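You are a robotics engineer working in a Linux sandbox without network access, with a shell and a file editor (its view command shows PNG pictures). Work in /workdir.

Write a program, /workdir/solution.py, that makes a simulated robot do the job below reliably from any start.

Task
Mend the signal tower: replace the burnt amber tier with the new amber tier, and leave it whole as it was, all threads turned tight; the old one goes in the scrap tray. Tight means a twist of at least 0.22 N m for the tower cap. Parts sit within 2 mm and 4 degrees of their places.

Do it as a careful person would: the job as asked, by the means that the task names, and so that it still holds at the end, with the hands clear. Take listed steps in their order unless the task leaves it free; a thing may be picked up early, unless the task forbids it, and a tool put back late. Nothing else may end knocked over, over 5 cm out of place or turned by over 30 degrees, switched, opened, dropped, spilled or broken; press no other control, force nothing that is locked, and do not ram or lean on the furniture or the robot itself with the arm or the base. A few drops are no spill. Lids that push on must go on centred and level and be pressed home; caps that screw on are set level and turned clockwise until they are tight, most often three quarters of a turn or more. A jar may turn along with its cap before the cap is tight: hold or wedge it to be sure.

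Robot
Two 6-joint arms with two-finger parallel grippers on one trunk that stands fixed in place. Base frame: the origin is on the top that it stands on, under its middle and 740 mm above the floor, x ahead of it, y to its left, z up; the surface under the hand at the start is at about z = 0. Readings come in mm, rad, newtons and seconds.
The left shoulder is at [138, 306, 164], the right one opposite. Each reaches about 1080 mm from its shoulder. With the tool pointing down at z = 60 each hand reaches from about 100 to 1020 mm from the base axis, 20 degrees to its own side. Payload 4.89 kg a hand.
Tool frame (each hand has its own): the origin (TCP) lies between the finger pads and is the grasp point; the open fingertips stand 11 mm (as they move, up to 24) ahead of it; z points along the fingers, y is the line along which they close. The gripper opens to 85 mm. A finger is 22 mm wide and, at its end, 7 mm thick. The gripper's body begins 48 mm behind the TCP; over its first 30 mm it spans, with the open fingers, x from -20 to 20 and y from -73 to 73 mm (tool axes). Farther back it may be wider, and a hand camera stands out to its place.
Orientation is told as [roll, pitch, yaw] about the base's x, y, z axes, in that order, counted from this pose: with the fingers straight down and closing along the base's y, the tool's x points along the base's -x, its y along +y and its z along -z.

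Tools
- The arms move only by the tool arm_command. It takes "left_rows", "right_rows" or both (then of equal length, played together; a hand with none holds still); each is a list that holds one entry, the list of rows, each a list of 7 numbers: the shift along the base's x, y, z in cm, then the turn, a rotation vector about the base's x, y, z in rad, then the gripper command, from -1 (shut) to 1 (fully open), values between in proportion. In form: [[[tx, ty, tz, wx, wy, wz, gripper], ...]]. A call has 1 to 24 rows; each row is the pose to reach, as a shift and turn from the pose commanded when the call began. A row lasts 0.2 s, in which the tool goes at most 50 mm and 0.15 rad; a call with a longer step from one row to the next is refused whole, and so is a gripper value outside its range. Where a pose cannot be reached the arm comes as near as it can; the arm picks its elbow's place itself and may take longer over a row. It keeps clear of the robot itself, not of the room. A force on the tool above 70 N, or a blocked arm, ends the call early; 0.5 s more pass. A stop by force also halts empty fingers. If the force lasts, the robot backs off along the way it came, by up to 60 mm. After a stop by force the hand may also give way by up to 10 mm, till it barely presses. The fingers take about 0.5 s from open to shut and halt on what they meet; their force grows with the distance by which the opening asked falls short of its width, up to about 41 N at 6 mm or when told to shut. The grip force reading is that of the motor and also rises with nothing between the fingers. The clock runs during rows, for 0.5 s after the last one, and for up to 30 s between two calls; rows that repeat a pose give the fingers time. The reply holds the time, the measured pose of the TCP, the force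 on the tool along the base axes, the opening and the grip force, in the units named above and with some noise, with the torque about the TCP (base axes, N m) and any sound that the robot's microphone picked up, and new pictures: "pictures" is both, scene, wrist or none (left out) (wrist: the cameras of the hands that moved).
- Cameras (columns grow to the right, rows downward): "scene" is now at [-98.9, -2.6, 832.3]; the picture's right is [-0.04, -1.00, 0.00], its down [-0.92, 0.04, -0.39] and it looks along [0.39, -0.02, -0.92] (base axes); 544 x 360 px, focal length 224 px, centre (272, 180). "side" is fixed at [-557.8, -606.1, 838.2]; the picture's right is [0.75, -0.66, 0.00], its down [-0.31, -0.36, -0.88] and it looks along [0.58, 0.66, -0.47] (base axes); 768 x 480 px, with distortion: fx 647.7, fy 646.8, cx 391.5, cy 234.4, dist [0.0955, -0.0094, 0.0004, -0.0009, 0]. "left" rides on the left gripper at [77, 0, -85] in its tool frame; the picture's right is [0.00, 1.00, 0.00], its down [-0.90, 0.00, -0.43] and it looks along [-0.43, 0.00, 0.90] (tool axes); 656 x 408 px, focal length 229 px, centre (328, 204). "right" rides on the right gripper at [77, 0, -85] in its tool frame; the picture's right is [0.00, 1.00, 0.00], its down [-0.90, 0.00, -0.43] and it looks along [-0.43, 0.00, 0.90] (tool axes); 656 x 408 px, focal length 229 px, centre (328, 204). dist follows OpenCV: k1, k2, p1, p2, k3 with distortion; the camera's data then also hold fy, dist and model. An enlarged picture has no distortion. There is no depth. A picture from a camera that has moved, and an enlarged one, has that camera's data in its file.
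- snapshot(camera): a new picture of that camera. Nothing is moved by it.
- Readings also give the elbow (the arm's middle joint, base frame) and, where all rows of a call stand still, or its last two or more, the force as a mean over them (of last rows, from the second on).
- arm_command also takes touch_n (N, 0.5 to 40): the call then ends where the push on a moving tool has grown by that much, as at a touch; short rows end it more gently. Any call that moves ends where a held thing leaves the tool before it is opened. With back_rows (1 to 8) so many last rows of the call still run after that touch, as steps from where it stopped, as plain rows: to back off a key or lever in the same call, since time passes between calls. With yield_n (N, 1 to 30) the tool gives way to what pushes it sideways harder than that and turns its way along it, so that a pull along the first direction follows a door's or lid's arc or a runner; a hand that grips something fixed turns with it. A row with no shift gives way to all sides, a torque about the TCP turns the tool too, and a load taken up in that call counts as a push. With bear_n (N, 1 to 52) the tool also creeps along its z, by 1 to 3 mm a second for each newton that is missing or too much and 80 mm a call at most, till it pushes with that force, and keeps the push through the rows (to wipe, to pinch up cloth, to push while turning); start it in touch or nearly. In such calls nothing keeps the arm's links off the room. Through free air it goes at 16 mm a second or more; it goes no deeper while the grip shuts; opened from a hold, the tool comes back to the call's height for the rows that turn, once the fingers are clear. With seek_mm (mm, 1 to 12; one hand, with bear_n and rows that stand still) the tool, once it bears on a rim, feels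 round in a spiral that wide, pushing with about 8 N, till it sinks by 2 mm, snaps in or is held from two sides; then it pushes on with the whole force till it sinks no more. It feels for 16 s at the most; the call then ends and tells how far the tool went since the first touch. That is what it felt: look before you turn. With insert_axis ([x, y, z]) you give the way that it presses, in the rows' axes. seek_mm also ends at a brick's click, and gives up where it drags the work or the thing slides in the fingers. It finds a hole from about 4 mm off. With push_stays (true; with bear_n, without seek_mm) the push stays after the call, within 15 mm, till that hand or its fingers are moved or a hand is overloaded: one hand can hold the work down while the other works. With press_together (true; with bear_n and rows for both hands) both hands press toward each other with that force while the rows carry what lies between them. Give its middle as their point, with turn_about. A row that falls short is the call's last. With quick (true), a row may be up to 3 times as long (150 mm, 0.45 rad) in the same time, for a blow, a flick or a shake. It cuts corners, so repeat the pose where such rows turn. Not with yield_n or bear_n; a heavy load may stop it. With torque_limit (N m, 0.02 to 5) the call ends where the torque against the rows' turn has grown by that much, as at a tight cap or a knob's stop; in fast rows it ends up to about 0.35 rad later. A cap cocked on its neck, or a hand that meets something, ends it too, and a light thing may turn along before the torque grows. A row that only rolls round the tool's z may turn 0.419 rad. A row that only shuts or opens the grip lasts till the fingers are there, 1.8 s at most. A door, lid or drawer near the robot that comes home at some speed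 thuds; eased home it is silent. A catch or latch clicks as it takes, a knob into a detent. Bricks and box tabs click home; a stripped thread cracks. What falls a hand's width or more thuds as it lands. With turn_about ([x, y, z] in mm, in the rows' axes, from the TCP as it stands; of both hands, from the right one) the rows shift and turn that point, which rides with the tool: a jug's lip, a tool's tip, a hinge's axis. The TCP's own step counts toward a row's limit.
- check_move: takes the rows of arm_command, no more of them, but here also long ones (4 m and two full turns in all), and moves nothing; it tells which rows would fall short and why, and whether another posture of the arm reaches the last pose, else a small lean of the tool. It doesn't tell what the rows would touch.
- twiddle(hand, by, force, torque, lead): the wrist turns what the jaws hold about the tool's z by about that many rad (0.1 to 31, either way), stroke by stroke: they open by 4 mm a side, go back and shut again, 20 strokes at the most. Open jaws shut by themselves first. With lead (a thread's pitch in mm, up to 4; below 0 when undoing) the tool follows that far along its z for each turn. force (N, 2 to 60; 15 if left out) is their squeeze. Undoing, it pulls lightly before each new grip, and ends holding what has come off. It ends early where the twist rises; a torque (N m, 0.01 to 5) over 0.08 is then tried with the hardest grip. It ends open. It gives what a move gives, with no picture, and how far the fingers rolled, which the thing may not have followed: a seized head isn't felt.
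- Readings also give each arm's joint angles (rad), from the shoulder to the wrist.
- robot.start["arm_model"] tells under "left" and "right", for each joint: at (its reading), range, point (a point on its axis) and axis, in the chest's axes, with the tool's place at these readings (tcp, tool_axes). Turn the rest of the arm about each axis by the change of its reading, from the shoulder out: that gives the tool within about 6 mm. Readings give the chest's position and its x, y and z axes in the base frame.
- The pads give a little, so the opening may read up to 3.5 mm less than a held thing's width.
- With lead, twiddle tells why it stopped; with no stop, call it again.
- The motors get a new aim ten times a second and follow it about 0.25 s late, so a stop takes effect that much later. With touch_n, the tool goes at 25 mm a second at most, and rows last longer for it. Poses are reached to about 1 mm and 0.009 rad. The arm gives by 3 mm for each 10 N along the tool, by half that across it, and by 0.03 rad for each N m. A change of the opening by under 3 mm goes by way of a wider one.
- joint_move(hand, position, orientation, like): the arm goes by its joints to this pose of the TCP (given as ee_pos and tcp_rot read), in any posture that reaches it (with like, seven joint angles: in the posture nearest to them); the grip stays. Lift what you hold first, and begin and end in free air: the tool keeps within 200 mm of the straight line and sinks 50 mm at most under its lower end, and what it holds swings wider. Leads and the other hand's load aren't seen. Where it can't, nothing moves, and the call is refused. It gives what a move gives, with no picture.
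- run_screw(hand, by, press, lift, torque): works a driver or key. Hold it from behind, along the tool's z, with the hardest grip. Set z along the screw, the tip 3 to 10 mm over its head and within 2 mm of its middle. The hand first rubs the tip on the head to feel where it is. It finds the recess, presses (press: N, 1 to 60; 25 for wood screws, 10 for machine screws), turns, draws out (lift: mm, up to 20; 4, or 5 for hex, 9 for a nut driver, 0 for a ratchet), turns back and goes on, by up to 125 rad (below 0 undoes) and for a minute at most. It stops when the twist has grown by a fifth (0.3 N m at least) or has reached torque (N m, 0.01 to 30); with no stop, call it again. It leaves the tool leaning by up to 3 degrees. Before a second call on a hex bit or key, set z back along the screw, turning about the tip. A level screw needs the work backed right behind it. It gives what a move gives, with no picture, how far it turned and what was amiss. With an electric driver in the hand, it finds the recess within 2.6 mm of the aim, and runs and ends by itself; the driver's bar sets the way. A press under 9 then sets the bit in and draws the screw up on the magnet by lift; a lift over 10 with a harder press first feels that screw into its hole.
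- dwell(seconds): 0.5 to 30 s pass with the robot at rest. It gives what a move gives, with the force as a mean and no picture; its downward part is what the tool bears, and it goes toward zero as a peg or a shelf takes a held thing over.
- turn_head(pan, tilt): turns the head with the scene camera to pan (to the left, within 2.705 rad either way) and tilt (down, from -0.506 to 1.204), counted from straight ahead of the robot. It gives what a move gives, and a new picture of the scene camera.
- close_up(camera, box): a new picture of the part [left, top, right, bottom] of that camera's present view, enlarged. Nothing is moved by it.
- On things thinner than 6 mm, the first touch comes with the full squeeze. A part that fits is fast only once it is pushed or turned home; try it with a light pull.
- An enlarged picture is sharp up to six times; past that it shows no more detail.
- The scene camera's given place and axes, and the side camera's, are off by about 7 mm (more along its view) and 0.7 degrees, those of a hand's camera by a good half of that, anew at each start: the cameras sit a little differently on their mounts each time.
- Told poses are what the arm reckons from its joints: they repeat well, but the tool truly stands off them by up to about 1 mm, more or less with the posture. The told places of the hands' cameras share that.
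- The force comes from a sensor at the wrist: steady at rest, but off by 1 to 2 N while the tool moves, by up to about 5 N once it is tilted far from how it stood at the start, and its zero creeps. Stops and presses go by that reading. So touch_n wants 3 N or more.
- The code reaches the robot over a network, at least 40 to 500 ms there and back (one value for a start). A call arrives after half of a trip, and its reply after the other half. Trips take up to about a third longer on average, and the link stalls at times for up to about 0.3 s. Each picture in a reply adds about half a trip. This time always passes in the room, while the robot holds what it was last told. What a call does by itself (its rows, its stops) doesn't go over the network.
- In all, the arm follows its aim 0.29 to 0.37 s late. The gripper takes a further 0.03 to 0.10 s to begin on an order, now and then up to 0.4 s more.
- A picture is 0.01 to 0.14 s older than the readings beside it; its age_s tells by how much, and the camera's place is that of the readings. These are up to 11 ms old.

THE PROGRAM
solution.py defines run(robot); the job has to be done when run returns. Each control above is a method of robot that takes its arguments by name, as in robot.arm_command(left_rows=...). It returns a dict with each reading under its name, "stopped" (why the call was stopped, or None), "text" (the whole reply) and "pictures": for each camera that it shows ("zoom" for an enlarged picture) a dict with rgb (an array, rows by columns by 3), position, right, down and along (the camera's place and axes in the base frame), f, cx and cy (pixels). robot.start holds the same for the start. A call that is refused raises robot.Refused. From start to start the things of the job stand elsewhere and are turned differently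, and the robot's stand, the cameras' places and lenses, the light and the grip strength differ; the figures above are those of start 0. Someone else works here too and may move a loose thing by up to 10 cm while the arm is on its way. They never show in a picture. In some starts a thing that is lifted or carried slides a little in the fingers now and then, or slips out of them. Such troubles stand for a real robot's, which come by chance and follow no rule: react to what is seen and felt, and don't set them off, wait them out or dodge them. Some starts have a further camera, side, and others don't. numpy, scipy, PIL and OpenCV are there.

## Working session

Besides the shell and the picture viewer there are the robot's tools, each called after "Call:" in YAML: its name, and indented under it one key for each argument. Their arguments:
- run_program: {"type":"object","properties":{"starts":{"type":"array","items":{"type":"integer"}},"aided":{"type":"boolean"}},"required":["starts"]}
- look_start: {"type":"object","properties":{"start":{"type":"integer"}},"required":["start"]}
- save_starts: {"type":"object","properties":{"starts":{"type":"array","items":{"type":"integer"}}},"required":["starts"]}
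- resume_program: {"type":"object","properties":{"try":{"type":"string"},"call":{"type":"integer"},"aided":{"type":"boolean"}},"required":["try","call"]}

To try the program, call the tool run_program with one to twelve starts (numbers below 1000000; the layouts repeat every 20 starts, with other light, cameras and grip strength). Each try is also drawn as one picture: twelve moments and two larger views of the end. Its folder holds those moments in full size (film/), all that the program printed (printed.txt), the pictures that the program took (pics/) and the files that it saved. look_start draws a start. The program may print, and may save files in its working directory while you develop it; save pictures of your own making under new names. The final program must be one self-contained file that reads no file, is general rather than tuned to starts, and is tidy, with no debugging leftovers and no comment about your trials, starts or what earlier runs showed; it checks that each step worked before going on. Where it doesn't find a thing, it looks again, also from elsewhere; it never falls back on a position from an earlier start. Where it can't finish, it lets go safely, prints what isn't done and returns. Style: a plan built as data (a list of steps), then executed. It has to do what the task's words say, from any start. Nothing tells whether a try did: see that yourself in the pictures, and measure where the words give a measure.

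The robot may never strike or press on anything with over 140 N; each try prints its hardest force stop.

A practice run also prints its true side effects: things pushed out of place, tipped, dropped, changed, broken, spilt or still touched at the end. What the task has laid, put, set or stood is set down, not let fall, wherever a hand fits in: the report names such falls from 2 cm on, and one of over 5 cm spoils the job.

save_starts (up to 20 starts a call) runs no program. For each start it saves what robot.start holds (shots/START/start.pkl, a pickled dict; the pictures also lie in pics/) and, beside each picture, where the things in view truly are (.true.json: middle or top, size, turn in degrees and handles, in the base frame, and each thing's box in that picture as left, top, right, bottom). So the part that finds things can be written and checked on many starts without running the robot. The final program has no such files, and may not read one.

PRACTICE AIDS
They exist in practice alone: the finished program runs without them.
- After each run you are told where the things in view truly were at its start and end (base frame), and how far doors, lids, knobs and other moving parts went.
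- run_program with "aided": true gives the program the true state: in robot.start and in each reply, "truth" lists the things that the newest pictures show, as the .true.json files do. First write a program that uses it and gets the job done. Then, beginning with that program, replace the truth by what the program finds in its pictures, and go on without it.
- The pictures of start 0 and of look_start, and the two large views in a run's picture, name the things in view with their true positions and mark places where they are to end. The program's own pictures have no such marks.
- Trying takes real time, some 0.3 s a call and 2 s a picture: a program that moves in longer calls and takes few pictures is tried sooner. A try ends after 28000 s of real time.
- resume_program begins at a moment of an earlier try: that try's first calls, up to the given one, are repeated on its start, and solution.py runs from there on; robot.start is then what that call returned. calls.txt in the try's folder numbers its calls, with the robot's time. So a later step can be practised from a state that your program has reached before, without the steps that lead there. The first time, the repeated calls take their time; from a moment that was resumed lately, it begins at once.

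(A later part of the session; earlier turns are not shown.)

```bash
cd /workdir && sed -n 450,900p core.py
```

```text
    def room(self, xy):
        """The distance to the nearest place that is not known to be bare; negative within such a place."""
        index = np.round((np.asarray(xy)[..., :2] - self.CORNER) / self.CELL).astype(int)
        index = np.clip(index, 0, np.array(self.bare.shape) - 1)
        return self.distances[index[..., 0], index[..., 1]]


# ---------------------------------------------------------------- the hand

class Hand:
    """One arm. Its pose is the TCP's place, a yaw about the vertical and a lean about the jaws' line."""

    def __init__(self, robot, side):
        self.robot = robot
        self.side = side
        self.base = np.array(robot.start["arm_model"][side]["point"][0][:2])
        self.gap = FULL_GAP
        self.holding = 0.0
        self.update(robot.start)
        self.aim, self.aim_turn = self.position, self.rotation

    def update(self, reply):
        self.reply = reply
        self.position = np.array(self.read("ee_pos"), float)
        self.rotation = Rotation.from_euler("xyz", self.read("tcp_rot"))
        joints = self.read("joint angles")
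        self.lean = self.read("tcp_rot")[1]
        self.yaw = nearest_angle(self.read("tcp_rot")[2], joints[0] - joints[-1] if self.side == "right" else 0.0)

    def read(self, name):
        return self.reply[f"{self.side}_{name}"]

    def natural_yaw(self, xy):
        """The yaw at a place with the last joint in the middle of its range."""
        return heading_of(xy[:2] - self.base) - np.arcsin(min(1.0, WRIST_OFFSET / apart(xy, self.base)))

    def reachable_yaw(self, xy, yaw):
        natural = self.natural_yaw(xy)
        return float(np.clip(nearest_angle(yaw, natural), natural - WRIST_RANGE, natural + WRIST_RANGE))

    def play(self, poses, **options):
        """Plays (place, yaw, lean) rows. Tells whether the call was stopped."""
        grip = 2 * self.gap / FULL_GAP - 1
        turns = [Rotation.from_matrix(turn(yaw, lean)) for _, yaw, lean in poses]
        rows = [[*((place - self.aim) / 10).tolist(), *(rotation * self.aim_turn.inv()).as_rotvec().tolist(), grip]
                for (place, _, _), rotation in zip(poses, turns)]
        self.update(self.robot.arm_command(**{f"{self.side}_rows": [rows]}, **options))
        stopped = bool(self.reply["stopped"])
        arrived = not stopped and np.linalg.norm(self.position - poses[-1][0]) < 4 \
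            and (self.rotation * turns[-1].inv()).magnitude() < 0.04
        if arrived:
            # The reading is noisy, so the record of the commanded pose follows it only in part.
            self.aim = 0.7 * poses[-1][0] + 0.3 * self.position
            self.aim_turn = Rotation.concatenate([turns[-1], self.rotation]).mean([0.7, 0.3])
        else:
            self.aim, self.aim_turn = self.position, self.rotation
        self.check_hold()
        if not arrived and not (stopped and options):
            raise Trouble(self.reply["stopped"] or "the arm could not reach its aim")
        return stopped

    def check_hold(self):
        if self.holding and (self.read("finger_gap") < self.holding - 12 or "left the" in (self.reply["stopped"] or "")):
            self.holding = 0.0
            raise Trouble("the part slipped out of the fingers")

    def move(self, place, yaw=None, lean=None, step=40.0, touch=None):
        """Moves in a straight line, by step mm a row. With touch (N), tells whether it ended on one."""
        start = np.r_[self.aim, self.yaw, self.lean]
        end = np.r_[place, self.yaw if yaw is None else yaw, self.lean if lean is None else lean]
        change = end - start
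        count = int(np.ceil(max(np.linalg.norm(change[:3]) / step, np.linalg.norm(change[3:]) / 0.12, 1)))
        states = [start + change * k / count for k in range(1, count + 1)] + [end]
        options = {"touch_n": touch} if touch else {}
        for chunk in np.array_split(np.array(states), int(np.ceil(len(states) / 24))):
            if self.play([(state[:3], state[3], state[4]) for state in chunk], **options):
                return True
        return False

    def stand(self, rows, **options):
        grip = 2 * self.gap / FULL_GAP - 1
        self.update(self.robot.arm_command(**{f"{self.side}_rows": [[[0.0] * 6 + [grip]] * rows]}, **options))

    def open(self, gap=OPEN_GAP):
        """Opens the fingers; a held part is first eased off, so that it is not flicked away."""
        if self.holding:
            self.gap, self.holding = min(self.holding + 6, gap), 0.0
            self.stand(2)
        if gap != self.gap:
            self.gap = gap
            self.stand(2)

    def close_on(self, width):
        self.gap = 0.0
        self.stand(3)
        if abs(self.read("finger_gap") - width) > 5:
            self.open(FULL_GAP)
            raise Trouble("the fingers did not close on the part")
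        self.holding = width

    def seek(self):
        """Bears down gently and feels round for the way in."""
        self.stand(4, bear_n=8, seek_mm=4)
        self.aim, self.aim_turn = self.position, self.rotation
        self.check_hold()

    def twiddle(self, by, **options):
        """Turns what lies between the fingers along its thread. Returns what the robot says of it."""
        self.update(self.robot.twiddle(hand=self.side, by=by, force=35, lead=float(np.copysign(PITCH, by)), **options))
        self.aim, self.aim_turn = self.position, self.rotation
        self.gap = 0.0 if self.read("finger_force") > 5 else min(self.read("finger_gap"), FULL_GAP)
        return self.reply["text"]


# ---------------------------------------------------------------- the job

FINGERS = np.array([[x, side * y] for x in (-12, 12) for y in (36, 48, 60) for side in (-1, 1)], float)
BODY = np.array([[x, y] for x in (-22, 22) for y in (-74, -40, 0, 40, 74)]
                + [[x, y] for x in (-60, -105) for y in (-25, 25)], float)


class Job:
    def __init__(self, robot):
        self.robot = robot
        self.hand = Hand(robot, "right")
        self.parts = {part.name: part for part in (
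            Part("cap", CAP, "black", 156.0),
            Part("red tier", TIER, "red", 127.0),
            Part("burnt tier", TIER, "amber", 91.0, burnt=True),
            Part("new tier", TIER, "amber", 91.0, place="lost"))}
        self.held = None
        self.offset = np.zeros(3)
        self.tower = None
        self.tray = None
        self.map = TableMap()
        self.mount_error = np.zeros(6)
        self.first = Picture(robot.start["pictures"]["right"])
        self.wood = None
        self.mount = (self.hand.rotation.inv().apply(self.first.origin - self.hand.position),
                      self.hand.rotation.inv().as_matrix() @ self.first.axes)

    # ---- looking

    def look(self):
        """A wide picture from the hand."""
        picture = Picture(self.robot.snapshot(camera="right")["pictures"]["right"], self.wood, self.mount_error)
        self.map.add(picture)
        return picture

    def look_from_head(self):
        picture = Picture(self.robot.turn_head(pan=0.05, tilt=1.15)["pictures"]["scene"])
        self.map.add(picture)
        return picture

    def look_closely(self, point, size):
        """An enlarged picture from the hand that is size mm high at a point."""
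        rotation = self.hand.rotation.as_matrix()
        local = (point - self.hand.position - rotation @ self.mount[0]) @ rotation @ self.mount[1]
        limits = np.array(self.first.rgb.shape[1::-1])
        box = limits * np.clip(size * self.first.f / local[2] / limits[1], 1 / 6, 1)
        corner = np.clip(local[:2] / local[2] * self.first.f + self.first.middle - box / 2, 0, limits - box)
        reply = self.robot.close_up(camera="right", box=[int(v) for v in (*corner, *(corner + box))])
        return Picture(reply["pictures"]["zoom"], self.wood, self.mount_error)

    def look_around(self):
        """Wide pictures of the table from one place after another."""
        middle = self.tower if self.tower is not None else np.array([280.0, 50.0])
        for shift, yaw in (((0, 0), 0.0), (None, None), ((150, -200), 0.0), ((-50, 130), 1.6), ((0, -120), 3.0),
                           ((220, 200), 0.0), ((200, -330), -1.2)):
            if shift is None:
                yield self.look_from_head()
            else:
                self.travel(at(middle + shift, HIGH), self.hand.reachable_yaw(middle + shift, yaw))
                yield self.look()

    def loose_candidates(self, picture, part):
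        """Places where a part seems to lie, leaving out the tower and the other parts."""
        others = [other.centre for other in self.parts.values() if other is not part and other.place == "table"]
        column = picture.project(np.array([at(self.tower, z) for z in range(0, 170, 10)]))
        places = []
        for xy in spot_parts(picture, part):
            point = at(xy, part.shape.height / 2)
            in_tower = np.linalg.norm(column - picture.project(point), axis=1).min() < 22 * picture.scale(point)
            if not in_tower and all(apart(xy, other) > 25 for other in others) \
                    and 200 < apart(xy, self.hand.base) < 950 and self.map.room(xy) > -45:
                places.append(xy)
        return sorted(places, key=lambda xy: apart(xy, self.tower if part.centre is None else part.centre))

    def on_tower(self, part):
        """The pose of a part that is topmost on the tower, or None."""
        self.travel(at(self.tower, max(part.seat + 60, 190)), 0.0)
        seat = at(self.tower, part.seat)
        picture = self.look_closely(seat + 10 * UP, 95)
        match = fit_part(picture, part, seat, UP, 8, (1, 1, 5, 0.03, 0.03, 0))
        found = match.overlap > 0.55 and support(picture, part, match) > 0.55 and apart(match.centre, seat) < 4
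        return match if found else None

    def is_seated(self, part):
        match = self.on_tower(part)
        return match is not None and abs(match.centre[2] - part.seat) < 1.8 and match.axis[2] > np.cos(0.06)

    def sight(self, part, xy):
        """Hovers over a loose part until it lies still beneath the hand. Tells whether it is there."""
        part.place, part.axis = "lost", UP
        for _ in range(5):
            yaw = self.hand.yaw if apart(xy, self.hand.position) < 30 and self.hand.position[2] < 150 \
                else self.best_yaw(xy, np.arange(0, 2 * np.pi, np.pi / 12))
            self.travel(at(xy, 100), yaw)
            match = recognise(self.look_closely(at(xy, 25), 130), part, xy)
            if match is None:
                return False
            steady = apart(match.centre, xy) < (12 if abs(match.axis[2]) > 0.7 else 3)
            xy, part.centre, part.axis = match.centre[:2], match.centre, match.axis
            if steady:
                part.place = "table"
                return True
        return False

    def locate(self, part):
        """Finds a part that is not in the hand: where it was last known, on the tower, or anywhere on the table."""
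        self.hand.open()
        if part.place == "table" and self.sight(part, part.centre[:2]):
            return
        if part.centre is not None and apart(part.centre, self.tower) < 30 and self.on_tower(part):
            part.place = "tower"
            return
        part.place = "lost"
        for picture in self.look_around():
            for xy in self.loose_candidates(picture, part)[:3]:
                if self.sight(part, xy):
                    return
        raise Trouble(f"the {part.name} is nowhere to be seen")

    def measure_hold(self, part):
        """Measures how the held part sits between the fingers. Returns how far it leans."""
        hand = self.hand
        guess = hand.position + hand.rotation.apply(self.offset)
        picture = self.look_closely(guess + UP * part.shape.height / 4, 85)
        match = fit_part(picture, part, guess, UP, 14, (5, 0.5, 5, 0, 0.1, 0), turn(hand.yaw))
        if match.overlap < 0.55 or support(picture, part, match) < 0.35:
            raise Trouble(f"the {part.name} does not sit properly between the fingers")
        self.offset = hand.rotation.inv().apply(match.centre - hand.position)
        axis = hand.rotation.inv().apply(match.axis)
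        return float(np.arctan2(axis[0], axis[2]))

    # ---- room for the hand

    def room_above(self, xy):
        """The distance to anything tall."""
        return np.minimum(self.map.room(xy), apart(xy, self.tower) - CAP.radius)

    def room_below(self, xy, tray=True):
        """The distance to anything at all; parts that are being handled do not count."""
        room = np.minimum(self.map.room(xy), apart(xy, self.tower) - FLANGE_RADIUS)
        if tray:
            room = np.minimum(room, self.tray.distance(xy))
        else:
            room = np.minimum(room, np.abs(self.tray.distance(xy)))
        for part in self.parts.values():
            if part.place == "table":
                room = np.minimum(room, apart(xy, part.centre) - part.shape.radius)
        return room

    def clearance(self, xy, yaw):
        axes = turn(yaw)[:2, :2].T
        return min(self.room_below(xy + FINGERS @ axes, tray=False).min(), self.room_above(xy + BODY @ axes).min())

    def best_yaw(self, xy, options):
        """Of the given yaws, the one that leaves the open hand most room at a place."""
        natural = self.hand.natural_yaw(xy)
        yaws = [yaw for yaw in (nearest_angle(option, natural) for option in options) if abs(yaw - natural) <= WRIST_RANGE]
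        return max(yaws, key=lambda yaw: min(self.clearance(xy, yaw), 25) - abs(yaw))

    def free_spot(self):
        """A bare place near the tower with room for the hand."""
        cells = self.map.cells.reshape(-1, 2)
        reach = apart(cells, self.hand.base)
        cells = cells[(reach > 330) & (reach < 680) & (cells[:, 0] > 200)]
        room = np.minimum(self.room_below(cells) - 85, self.room_above(cells) - 110)
        return cells[np.argmax(10 * np.minimum(room, 0) - apart(cells, self.tower))]

    def leaning_cost(self, xy, yaw):
        """How much is in the way of a hand that leans both ways along a heading."""
        def lane(back, ahead):
            points = np.mgrid[back:ahead + 1:35, -80:81:40].reshape(2, -1).T @ turn(yaw)[:2, :2].T
            return np.asarray(xy)[..., None, :] + points

        reach = apart(xy, self.hand.base)
        outward = (np.asarray(xy) - self.hand.base) @ turn(yaw)[:2, 0] / reach
        return (3 * np.maximum(15 - self.room_below(lane(-150, 130)), 0).sum(-1)
                + np.maximum(20 - self.room_above(lane(-200, 290)), 0).sum(-1)
                + 1e4 * ((reach < 460) | (reach > 760) | (outward < -0.1)))

    def leaning_spot(self):
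        """The place and heading with most room to lean the hand, and its cost."""
        cells = self.map.cells[::4, ::4].reshape(-1, 2)
        cells = cells[self.room_below(cells) > 60]
        if not len(cells):
            raise Unfinished("there is no room to turn a part over")
        yaws = np.arange(-np.pi, np.pi, np.pi / 12)
        costs = np.array([np.max([self.leaning_cost(cells + shift, yaw + swing) for shift, swing in
                                  (((25, 0), 0.1), ((-25, 0), -0.1), ((0, 25), 0.1), ((0, -25), -0.1))], 0) for yaw in yaws])
        row, column = np.unravel_index(np.argmin(costs + 0.2 * apart(cells, self.tower)), costs.shape)
        return cells[column], yaws[row], costs[row, column]

    # ---- moving

    def travel(self, place, yaw, lean=0.0):
        """Goes up, across and down to a pose, keeping over or clear of what stands on the table."""
        hand = self.hand
        if apart(place, hand.position) > 30 or abs(yaw - hand.yaw) > 0.3 or abs(lean - hand.lean) > 0.3:
            stops = [hand.aim[:2], place[:2]]
            height = max(CRUISE, place[2], hand.aim[2] if place[2] >= CRUISE else 0)
            if self.tower is not None:
                if self.tightest(stops) < min(70, self.map.room(np.array(stops)).min() - 15):
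                    stops.insert(1, self.tower)
                if self.tightest(stops) < 0:
                    height = HIGH
            if hand.aim[2] < height - 5:
                hand.move(at(hand.aim, height), step=30)
            for stop in stops[1:]:
                hand.move(at(stop, height), yaw, lean, step=30 if hand.holding else 45)
        tight = place[2] < 160 and apart(place, self.tower) > 10 and self.room_above(place[:2] + BODY @ turn(yaw)[:2, :2].T).min() < 10
        if np.linalg.norm(place - hand.aim) > 0.8 or abs(yaw - hand.yaw) + abs(lean - hand.lean) > 0.02:
            if hand.move(place, yaw, lean, step=5 if tight else 35, touch=5 if tight else None):
                raise Trouble("the hand met something on its way down")

    def tightest(self, stops):
        return min(self.map.room(np.linspace(a, b, 40)).min() for a, b in zip(stops, stops[1:]))

    def grasp(self, part, place, yaw, lean=0.0, width=None):
        """Lowers the open hand round a part and takes hold of it."""
        hand = self.hand
        self.travel(at(place, max(place[2] + 30, min(hand.aim[2], place[2] + 70))), yaw, lean)
        if hand.move(place, yaw, lean, step=5, touch=5) and hand.position[2] > place[2] + 4:
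            raise Trouble(f"the fingers met something over the {part.name}")
        hand.close_on(width or 2 * part.shape.radius)
        self.take_hold(part)

    def take_hold(self, part):
        self.held, part.place = part, "hand"
        self.offset = self.hand.rotation.inv().apply(part.centre - self.hand.position) * [1, 0, 1]

    def let_go(self, place):
        part, self.held = self.held, None
        part.centre, part.place = self.hand.position + self.hand.rotation.apply(self.offset), place
        self.hand.open()

    def set_down(self, centre, yaw, lean=0.0):
        """Lowers the held part until it rests with its middle near a point, and lets go."""
        hand = self.hand
        rest = centre - turn(yaw, lean) @ self.offset
        self.travel(at(rest, min(rest[2] + 65, max(hand.aim[2], rest[2] + 20))), yaw, lean)
        touched = hand.move(rest + 12 * UP, yaw, lean, step=5, touch=5) \
            or hand.move(rest - 14 * UP, yaw, lean, step=1.2, touch=4)
        if not touched or hand.position[2] > rest[2] + 14:
            raise Trouble(f"the {self.held.name} did not come to rest where it should")
        self.let_go("table")
        hand.move(hand.aim + 55 * UP, yaw, lean, step=20)

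    # ---- taking parts

    def take(self, part):
        """Gets a part into the hand, upright, from wherever it is."""
        for _ in range(8):
            if part.place != "tower":
                self.locate(part)
            if part.place == "tower":
                part.centre, part.axis = at(self.tower, part.seat), UP
                return self.unscrew(part) if part.shape is CAP else self.pull_off(part)
            part.place = "lost"
            if part.axis[2] > 0.7:
                xy = part.centre[:2]
                yaw = self.hand.yaw
                if self.clearance(xy, yaw) < 10:
                    yaw = self.best_yaw(xy, np.arange(0, 2 * np.pi, np.pi / 12))
                floor = TRAY_FLOOR if self.tray.distance(xy) < 0 else 0.0
                return self.grasp(part, at(xy, floor + part.shape.height / 2 + part.shape.grip_height + 0.5), yaw)
            self.turn_over(part)
        raise Trouble(f"the {part.name} could not be stood upright")

    def unscrew(self, cap):
        hand = self.hand
        hand.open()
        self.travel(at(self.tower, 195), 0.0)
        if hand.move(at(self.tower, cap.seat + CAP.grip_height), 0.0, 0.0, step=5, touch=5):
            raise Trouble("the fingers met something over the cap")
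        for _ in range(2):
            if "come off" in hand.twiddle(-31.0) and abs(hand.read("finger_gap") - 2 * CAP.radius) < 5:
                hand.holding = 2 * CAP.radius
                cap.centre = at(self.tower, hand.position[2] - CAP.grip_height)
                self.take_hold(cap)
                hand.move(hand.aim + 25 * UP, lean=0.0, step=8)
                return
        raise Trouble("the cap did not come off its thread")

    def pull_off(self, tier):
        self.hand.open()
        self.travel(at(self.tower, 185), 0.0)
        self.grasp(tier, tier.centre + tier.shape.grip_height * UP, 0.0)
        if self.hand.move(at(self.tower, CRUISE), 0.0, 0.0, step=5, touch=15):
            raise Trouble(f"the {tier.name} sticks on the rod")

    def turn_over(self, part):
        """Turns a fallen part a quarter turn toward upright, or first brings it to where there is room for that."""
        spot, heading, cost = self.leaning_spot()
        lying = abs(part.axis[2]) < 0.7
        own_heading = heading_of(part.axis) if lying else heading
        xy, shape = part.centre[:2], part.shape
        before = resting_height(shape, part.axis)
        self.hand.open(80.0)
        if self.leaning_cost(xy, own_heading) > cost + 150:
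            yaw = self.best_yaw(xy, own_heading + np.arange(0, 2 * np.pi, np.pi / (2 if lying else 12)))
            endwise = lying and abs(np.sin(yaw - own_heading)) > 0.5
            self.grasp(part, at(xy, max(part.centre[2] + 8, part.centre[2] - before + FINGER_REACH + 4)), yaw,
                       width=shape.height if endwise else None)
            self.set_down(at(spot, before), self.hand.reachable_yaw(spot, yaw + heading - own_heading))
            return
        after = shape.height / 2 if lying else shape.radius
        yaw = self.hand.reachable_yaw(xy, own_heading)
        rise = max(2.0, 24.5 - before)
        ahead = max(25.5 - after, 0.6 * rise)
        self.grasp(part, at(xy, before + rise) + ahead * turn(yaw)[:, 0], yaw, LEANS[0])
        self.hand.move(self.hand.aim + 30 * UP, yaw, LEANS[0], step=15)
        self.hand.move(at(xy, after + 30) - turn(yaw, LEANS[1]) @ self.offset, yaw, LEANS[1])
        self.set_down(at(xy, after), yaw, LEANS[1])
        self.hand.move(at(xy, 100), yaw, 0.0)

    # ---- delivering parts

    def lay_aside(self, part):
        spot = self.free_spot()
        self.set_down(at(spot, part.shape.height / 2), self.best_yaw(spot, np.arange(0, 2 * np.pi, np.pi / 12)))

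    def scrap(self, part):
        self.hand.move(at(self.hand.aim, max(self.hand.aim[2], CRUISE)))
        self.tray = spot_tray(self.look()) or self.tray
        # The far half of the tray is easier to reach.
        xy = self.tray.centre + 10 * (self.tray.centre - self.hand.base) / apart(self.tray.centre, self.hand.base)
        self.set_down(at(xy, TRAY_FLOOR + part.shape.height / 2), self.best_yaw(xy, self.tray.heading + np.array([-0.5, 0.5]) * np.pi))
        if not self.lies_in_tray(part):
            raise Trouble(f"the {part.name} is not in the tray")

    def lies_in_tray(self, part):
        self.travel(at(part.centre, 250), self.hand.reachable_yaw(part.centre, 0.0))
        picture = self.look()
        tray = spot_tray(picture)
        if tray is None:
            return False
        self.tray = tray
```

```bash
cd /workdir && sed -n 900,1100p core.py
```

```text
        self.tray = tray
        amber = picture.ground(np.argwhere(picture.masks["amber"])[:, ::-1], TRAY_FLOOR + 30)
        inside = amber[tray.distance(amber[:, :2]) < 0]
        return len(inside) > 600 * picture.scale(at(tray.centre, 35)) ** 2

    def align_over_rod(self, part):
        """Brings the held part upright just over the rod's tip. Returns the hand's lean."""
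        above = at(self.tower, ROD_TOP + 12 + part.shape.height / 2)
        self.travel(above - self.offset, 0.0)
        tilt = self.measure_hold(part)
        if abs(tilt) > 0.2 or abs(self.offset[0]) > 9 or abs(self.offset[2] + part.shape.grip_height) > 12:
            raise Trouble(f"the {part.name} has shifted too far in the fingers")
        lean = -tilt if abs(tilt) > 0.02 else 0.0
        self.hand.move(above - 7 * UP - turn(0.0, lean) @ self.offset, 0.0, lean, step=5)
        return lean

    def lower_on_rod(self, part, depth, lean):
        """Feeds the held part onto the rod until its middle is at a height, or it is as low as the hand may go."""
        hand = self.hand
        shift = -turn(0.0, lean) @ self.offset
        line = self.tower + shift[:2]
        entered = ROD_TOP + part.shape.height / 2 + shift[2] - 8
        home = max(depth + shift[2], ROD_TOP - PALM + 3)
        for _ in range(3):
            stages = [(z, step) for z, step in ((entered, 1.0), (home + 10, 5.0), (max(home - 9, ROD_TOP - PALM + 1), 1.0))
                      if z < hand.position[2] - 1 and (step == 1.0 or z < entered)]
            any(hand.move(at(line, z), 0.0, lean, step=step, touch=4 if step == 1.0 else 6) for z, step in stages)
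            if hand.position[2] < home + 2.5:
                return
            before = hand.position
            hand.seek()
            if hand.position[2] > before[2] - 2:
                break
            line = hand.position[:2]
        if hand.position[2] > (entered - 5 if part.shape is TIER else home + 2.5):
            raise Trouble(f"the {part.name} does not go onto the rod")

    def stack(self, tier):
        self.lower_on_rod(tier, tier.seat, self.align_over_rod(tier))
        self.let_go("tower")
        self.hand.move(at(self.hand.aim, 190), step=25)
        if not self.is_seated(tier):
            tier.place = "lost"
            raise Trouble(f"the {tier.name} is not seated")

    def screw_on(self, cap):
        hand = self.hand
        lean = self.align_over_rod(cap)
        self.lower_on_rod(cap, cap.seat + THREAD_LENGTH, lean)
        # The thread is started about the cap's own axis, before the grip is changed.
        centre = hand.aim + turn(0.0, lean) @ self.offset
        yaws = np.linspace(0, -1.6, 17)[1:]
        hand.play([(centre + 0.5 * yaw * UP - turn(yaw, lean) @ self.offset, yaw, lean) for yaw in yaws], torque_limit=0.3)
        self.let_go("tower")
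        hand.move(at(self.tower, cap.seat + THREAD_LENGTH + CAP.grip_height), lean=0.0, step=5)
        if "torque asked" not in hand.twiddle(31.0, torque=TWIST):
            cap.place = "lost"
            raise Trouble("the cap does not tighten")
        twist = self.prove_twist(cap)
        hand.move(at(hand.aim, 200), step=15)
        if twist < TWIST - 0.05 or not self.is_seated(cap):
            cap.place = "lost"
            raise Trouble("the cap is not tight and level")
        print(f"The cap bears a twist of {twist:.2f} N m.")

    def prove_twist(self, cap):
        """Turns the cap on in small steps until the wrist, at rest, feels the twist asked for. Returns the last twist."""
        hand = self.hand
        place = at(self.tower, cap.seat + CAP.grip_height)
        hand.move(place, 1.0, 0.0)
        hand.close_on(2 * CAP.radius)
        twist = 0.0
        for yaw in np.arange(0.98, 0.4, -0.02):
            hand.play([(place, yaw, 0.0)] * 2)
            twist = hand.read("torque")[2]
            if twist >= TWIST:
                break
        hand.open()
        return twist

    # ---- steps of the plan

    def make_room(self):
        """Swings the left arm up and away, so that its shoulder neither hides nor blocks anything."""
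        left = Hand(self.robot, "left")
        bearing, reach, yaw = heading_of(left.aim[:2] - left.base), apart(left.aim, left.base), left.yaw
        left.move(at(left.aim, 450))
        poses = []
        for share in np.linspace(0, 1, 49)[1:]:
            swing = share * (1.9 - bearing)
            xy = left.base + (reach + share * (480 - reach)) * turn(bearing + swing)[:2, 0]
            poses.append((at(xy, 450), yaw + swing, 0.0))
        left.play(poses[:23] + poses[23:24])
        left.play(poses[24:])

    def survey(self):
        """Finds the tower, the tray and the new tier, and maps the bare table."""
        new = self.parts["new tier"]
        pictures = [self.look_from_head(), self.first]
        self.map.add(self.first)
        self.tower = spot_tower(pictures[0])
        for picture in self.look_around():
            if self.wood is None:
                self.wood = picture.wood
            pictures.insert(0, picture)
            if self.tower is None:
                self.tower = spot_tower(picture)
            self.tray = next(filter(None, map(spot_tray, pictures)), None)
            places = [] if self.tower is None else [xy for seen in pictures for xy in self.loose_candidates(seen, new)]
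            if self.tray is not None and places:
                new.centre, new.place = at(places[0], TIER.height / 2), "table"
                cells = self.map.cells
                self.map.mark((self.tray.distance(cells) < 25) | (apart(cells, new.centre) < 45) | (apart(cells, self.tower) < 70))
                return
        missing = "tower" if self.tower is None else "scrap tray" if self.tray is None else "new amber tier"
        raise Unfinished(f"the {missing} was not found")

    def measure_tower(self):
        """Looks at the cap from several sides: that gives both the rod's place and the error of the camera's mount."""
        cap = self.parts["cap"]
        for _ in range(3):
            natural = self.hand.natural_yaw(self.tower)
            views = []
            for z, yaw, size, reach in ((300, 0.0, 160, 40), (205, natural - 2, 100, 14), (205, natural, 100, 14), (205, natural + 2, 100, 14)):
                self.travel(at(self.tower, z), yaw) if z > CRUISE else self.hand.move(at(self.tower, z), yaw, 0.0)
                guess = at(self.tower, cap.seat)
                picture = self.look_closely(guess, size)
                match = fit_part(picture, cap, guess, UP, reach, (4, 4, 4, 0, 0, 0))
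                if support(picture, cap, match) > 0.5:
                    if not views:
                        self.tower = match.centre[:2]
                    views.append((picture, match.edges))

            def gaps(x):
                for picture, _ in views:
                    picture.correct(x[:6])
                return np.concatenate([edge_gaps(picture, CAP, at(self.tower + x[6:], cap.seat), UP, edges)
                                       for picture, edges in views])

            if len(views) >= 3:
                x = solve(gaps, (3, 3, 3, 0.006, 0.006, 0.006, 6, 6), (100, 50, 20, 8, 4, 2, 2, 2))
                if np.median(np.abs(gaps(x))) < 1.2:
                    self.mount_error, self.tower = x[:6], self.tower + x[6:]
                    return
        raise Unfinished("the tower could not be measured")

    def transfer(self, name, delivery):
        """Takes a part and delivers it; after trouble, finds it anew and tries again."""
        part = self.parts[name]
        for _ in range(ATTEMPTS):
            try:
                if delivery == "stack" and part.place == "lost" and apart(part.centre, self.tower) < 30 and self.is_seated(part):
                    part.place = "tower"
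                    return
                self.take(part)
                getattr(self, delivery)(part)
                return
            except Trouble as trouble:
                print(f"Trouble with the {name}: {trouble}.")
                self.free_hand()
        raise Unfinished(f"the {name} could not be dealt with")

    def free_hand(self):
        """Leaves the hand empty, open and raised. What it still holds is set down on the table."""
        hand = self.hand
        for _ in range(3):
            try:
                if self.held is not None and not hand.holding:
                    self.let_go("lost")
                if self.held is None:
                    hand.open(max(hand.gap, OPEN_GAP))
                hand.move(at(hand.aim, max(hand.aim[2], CRUISE)), step=15)
                if self.held is not None:
                    self.look()
                    self.lay_aside(self.held)
                    continue
                return
            except Trouble as trouble:
                print(f"Trouble while freeing the hand: {trouble}.")

    def inspect(self):
        """Checks that the old tier is still in the tray, and takes the hand away."""
        burnt = self.parts["burnt tier"]
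        if not self.lies_in_tray(burnt):
            self.transfer("burnt tier", "scrap")
        self.hand.move(at(self.hand.aim, HIGH))


def run(robot):
    job = Job(robot)
    for index, (step, *arguments) in enumerate(PLAN):
        try:
            getattr(job, step)(*arguments)
        except (Trouble, Unfinished, robot.Refused) as reason:
            print(f"Stopped: {reason}.")
            print("Not done: " + "; ".join(" ".join(entry) for entry in PLAN[index:]) + ".")
            job.free_hand()
            return
    print("The tower is mended and the burnt tier is in the scrap tray.")
```

```bash
cd /workdir && ls runs runs/003*/ runs/003*/pics runs/005*/pics runs/006*/pics runs/007*/pics runs/009*/pics | head -200; cat solution.py | head -80; cat mont.py
```

```text
runs:
002_start1
003_start1
004_start1
005_start1
006_start1
007_start1
008_start1
009_start1

runs/003_start1/:
calls.txt
film
film.png
pics
printed.txt
solution.py

runs/003_start1/pics:
000_left.json
000_left.png
000_right.json
000_right.png
000_scene.json
000_scene.png
000_side.json
000_side.png
005_right.json
005_right.png
007_zoom.json
007_zoom.png
011_right.json
011_right.png
012_zoom.json
012_zoom.png
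016_right.json
016_right.png
017_zoom.json
017_zoom.png
021_right.json
021_right.png
022_zoom.json
022_zoom.png
027_right.json
027_right.png
028_zoom.json
028_zoom.png
031_right.json
031_right.png
032_zoom.json
032_zoom.png
035_right.json
035_right.png

runs/005_start1/pics:
047_right.json
047_right.png
056_right.json
056_right.png
059_right.json
059_right.png
061_right.json
061_right.png
062_zoom.json
062_zoom.png
066_right.json
066_right.png
067_zoom.json
067_zoom.png
069_right.json
069_right.png
070_zoom.json
070_zoom.png
073_right.json
073_right.png
074_zoom.json
074_zoom.png
075_right.json
075_right.png
079_right.json
079_right.png
084_right.json
084_right.png
085_zoom.json
085_zoom.png
088_right.json
088_right.png
089_zoom.json
089_zoom.png
092_right.json
092_right.png
093_zoom.json
093_zoom.png
095_right.json
095_right.png
096_right.json
096_right.png
097_zoom.json
097_zoom.png
102_right.json
102_right.png
106_right.json
106_right.png
108_zoom.json
108_zoom.png
109_right.json
109_right.png
110_zoom.json
110_zoom.png

runs/006_start1/pics:
111_zoom.json
111_zoom.png
117_right.json
117_right.png
118_zoom.json
118_zoom.png
122_right.json
122_right.png
123_zoom.json
123_zoom.png
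128_right.json
128_right.png
129_zoom.json
129_zoom.png
130_right.json
130_right.png
133_right.json
133_right.png
135_right.json
135_right.png
138_right.json
138_right.png
149_right.json
149_right.png
151_right.json
151_right.png
152_right.json
152_right.png
153_zoom.json
153_zoom.png

runs/007_start1/pics:
155_zoom.json
155_zoom.png
158_right.json
158_right.png
161_right.json
161_right.png
169_right.json
169_right.png
170_zoom.json
170_zoom.png
175_right.json
175_right.png
176_zoom.json
176_zoom.png
177_right.json
177_right.png
179_right.json
179_right.png
180_right.json
180_right.png
181_zoom.json
181_zoom.png
184_right.json
184_right.png
187_right.json
187_right.png

runs/009_start1/pics:
112_zoom.json
112_zoom.png
116_right.json
116_right.png
123_right.json
123_right.png
131_scene.json
131_scene.png
135_right.json
135_right.png
136_right.json
136_right.png
137_zoom.json
137_zoom.png
139_right.json
139_right.png
140_zoom.json
140_zoom.png
143_right.json
143_right.png
144_zoom.json
144_zoom.png
146_right.json
146_right.png
153_right.json
153_right.png
161_scene.json
161_scene.png
165_right.json
import numpy as np, cv2
from scipy.spatial.transform import Rotation as Rot
R0=np.diag([-1.,1,-1])
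def proj(p,X):
    d=np.array(X,float)-p['position']
    return np.array([p['cx']+p['f']*(d@p['right'])/(d@p['along']),p['cy']+p['f']*(d@p['down'])/(d@p['along'])])
def grip_for(gap): return float(np.clip(gap/85*2-1,-1,1))
class Arm:
    def __init__(s,robot,side):
        s.robot=robot;s.side=side;s.r=robot.start;s.g=1.0
        if s.r[side+'_finger_force']>10: s.g=-1.0
    @property
    def p(s): return np.array(s.r[s.side+'_ee_pos'],float)
    @property
    def rot(s): return Rot.from_euler('xyz',s.r[s.side+'_tcp_rot'])
    @property
    def yaw(s):
        q=s.r[s.side+'_joint angles'];y=s.r[s.side+'_tcp_rot'][2];e=q[0]-q[6]
        return y+2*np.pi*np.round((e-y)/(2*np.pi))
    def show(s,tag=''):
        r=s.r;k=s.side
        print(tag,'t',r['clock'],r[k+'_ee_pos'],r[k+'_tcp_rot'],'F',r[k+'_force'],'T',r[k+'_torque'],'gap',r[k+'_finger_gap'],r[k+'_finger_force'],'q',r[k+'_joint angles'],r['stopped'])
    def cmd(s,rows,**kw):
        s.r=s.robot.arm_command(**{s.side+'_rows':[[[float(v) for v in r] for r in rows]]},**kw)
        return s.r
    def go(s,p,yaw=None,step=40,g=None,hold=1,tag='go',**kw):
        if g is not None: s.g=g
        for it in range(5):
            d=np.array(p,float)-s.p
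            y=s.yaw if yaw is None else yaw
            w=(Rot.from_euler('z',y)*s.rot.inv()).as_rotvec()
            dy=y-s.yaw
            if abs(dy)>2.5: w=np.array([0,0,dy])
            n=int(max(1,np.ceil(np.linalg.norm(d)/step),np.ceil(np.linalg.norm(w)/0.14)))
            m=min(n,24-hold)
            rows=[list(d*k/n/10)+list(w*k/n)+[s.g] for k in range(1,m+1)]
            rows+=[rows[-1]]*hold
            s.cmd(rows,**kw)
            if m==n or s.r['stopped']: break
        s.show(tag)
        return s.r
    def grip(s,g,n=1):
        s.g=g
        s.cmd([[0,0,0,0,0,0,g]]*n); s.show('grip')
    def zoom(s,X,size):
        p=s.robot.snapshot(camera=s.side)['pictures'][s.side]
        c=proj(p,X);d=(np.array(X)-p['position'])@p['along']
        h=max(68,size*p['f']/d);w=h*656/408
        x0=np.clip(c[0]-w/2,0,656-w);y0=np.clip(c[1]-h/2,0,408-h)
        return s.robot.close_up(camera=s.side,box=[int(x0),int(y0),int(x0+w),int(y0+h)])['pictures']['zoom']
def truth(r,name):
    for t in r['truth']:
        if t['name']==name and 'centre' in t: return np.array(t['centre'])
def park_left(L):
    b=np.array([60,420.])
    d=L.p[:2]-b; a0=np.arctan2(d[1],d[0]); r0=np.hypot(*d); z0=L.p[2]
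    a1=1.9;r1=480
    n=24;rows=[]
    for k in range(1,n+1):
        t=k/n;a=a0+(a1-a0)*t;r=r0+(r1-r0)*t
        q=np.array([*(b+r*np.array([np.cos(a),np.sin(a)])),z0+(460-z0)*min(1,3*t)])
        rows.append(list((q-L.p)/10)+[0,0,(a-a0),1])
    L.cmd(rows,quick=True);L.show('park')

def brief(r):
    print([l for l in r['text'].split('\n') if not l.startswith(('left','chest','head','right_elb','right_joint'))])
def tr(robot,*names):
    for t in robot.snapshot(camera='right')['truth']:
        if t['name'] in names: print('   TRUE',t['name'],t.get('centre'),t['yaw'],t.get('tilt'))

def gol(A,p,yaw,lean,step=40,tag='gol',**kw):
    for it in range(5):
        p0=A.p;y0=A.yaw;l0=A.r['right_tcp_rot'][1];R=A.rot
        d=np.array(p,float)-p0
        n=int(max(1,np.ceil(np.linalg.norm(d)/step),np.ceil(np.hypot(yaw-y0,lean-l0)/0.12)))
        m=min(n,23)
        rows=[list(d*k/n/10)+list((Rot.from_euler('xyz',[0,l0+(lean-l0)*k/n,y0+(yaw-y0)*k/n])*R.inv()).as_rotvec())+[A.g] for k in range(1,m+1)]
        A.cmd(rows+rows[-1:],**kw)
        if m==n or A.r['stopped']: break
    A.show(tag)
import sys,cv2,numpy as np
def mont(files,out,cols=3,w=None):
    ims=[cv2.imread(f) if isinstance(f,str) else f for f in files]
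    if w: ims=[cv2.resize(i,(w,int(i.shape[0]*w/i.shape[1])),interpolation=cv2.INTER_AREA if w<i.shape[1] else cv2.INTER_CUBIC) for i in ims]
    H=max(i.shape[0] for i in ims);W=max(i.shape[1] for i in ims)
    rows=(len(ims)+cols-1)//cols
    M=np.zeros((H*rows,W*cols,3),np.uint8)
    for k,i in enumerate(ims):
        M[k//cols*H:k//cols*H+i.shape[0],k%cols*W:k%cols*W+i.shape[1]]=i
    cv2.imwrite(out,M)
if __name__=='__main__':
    mont(sys.argv[4:],sys.argv[1],int(sys.argv[2]),int(sys.argv[3]) or None)
```

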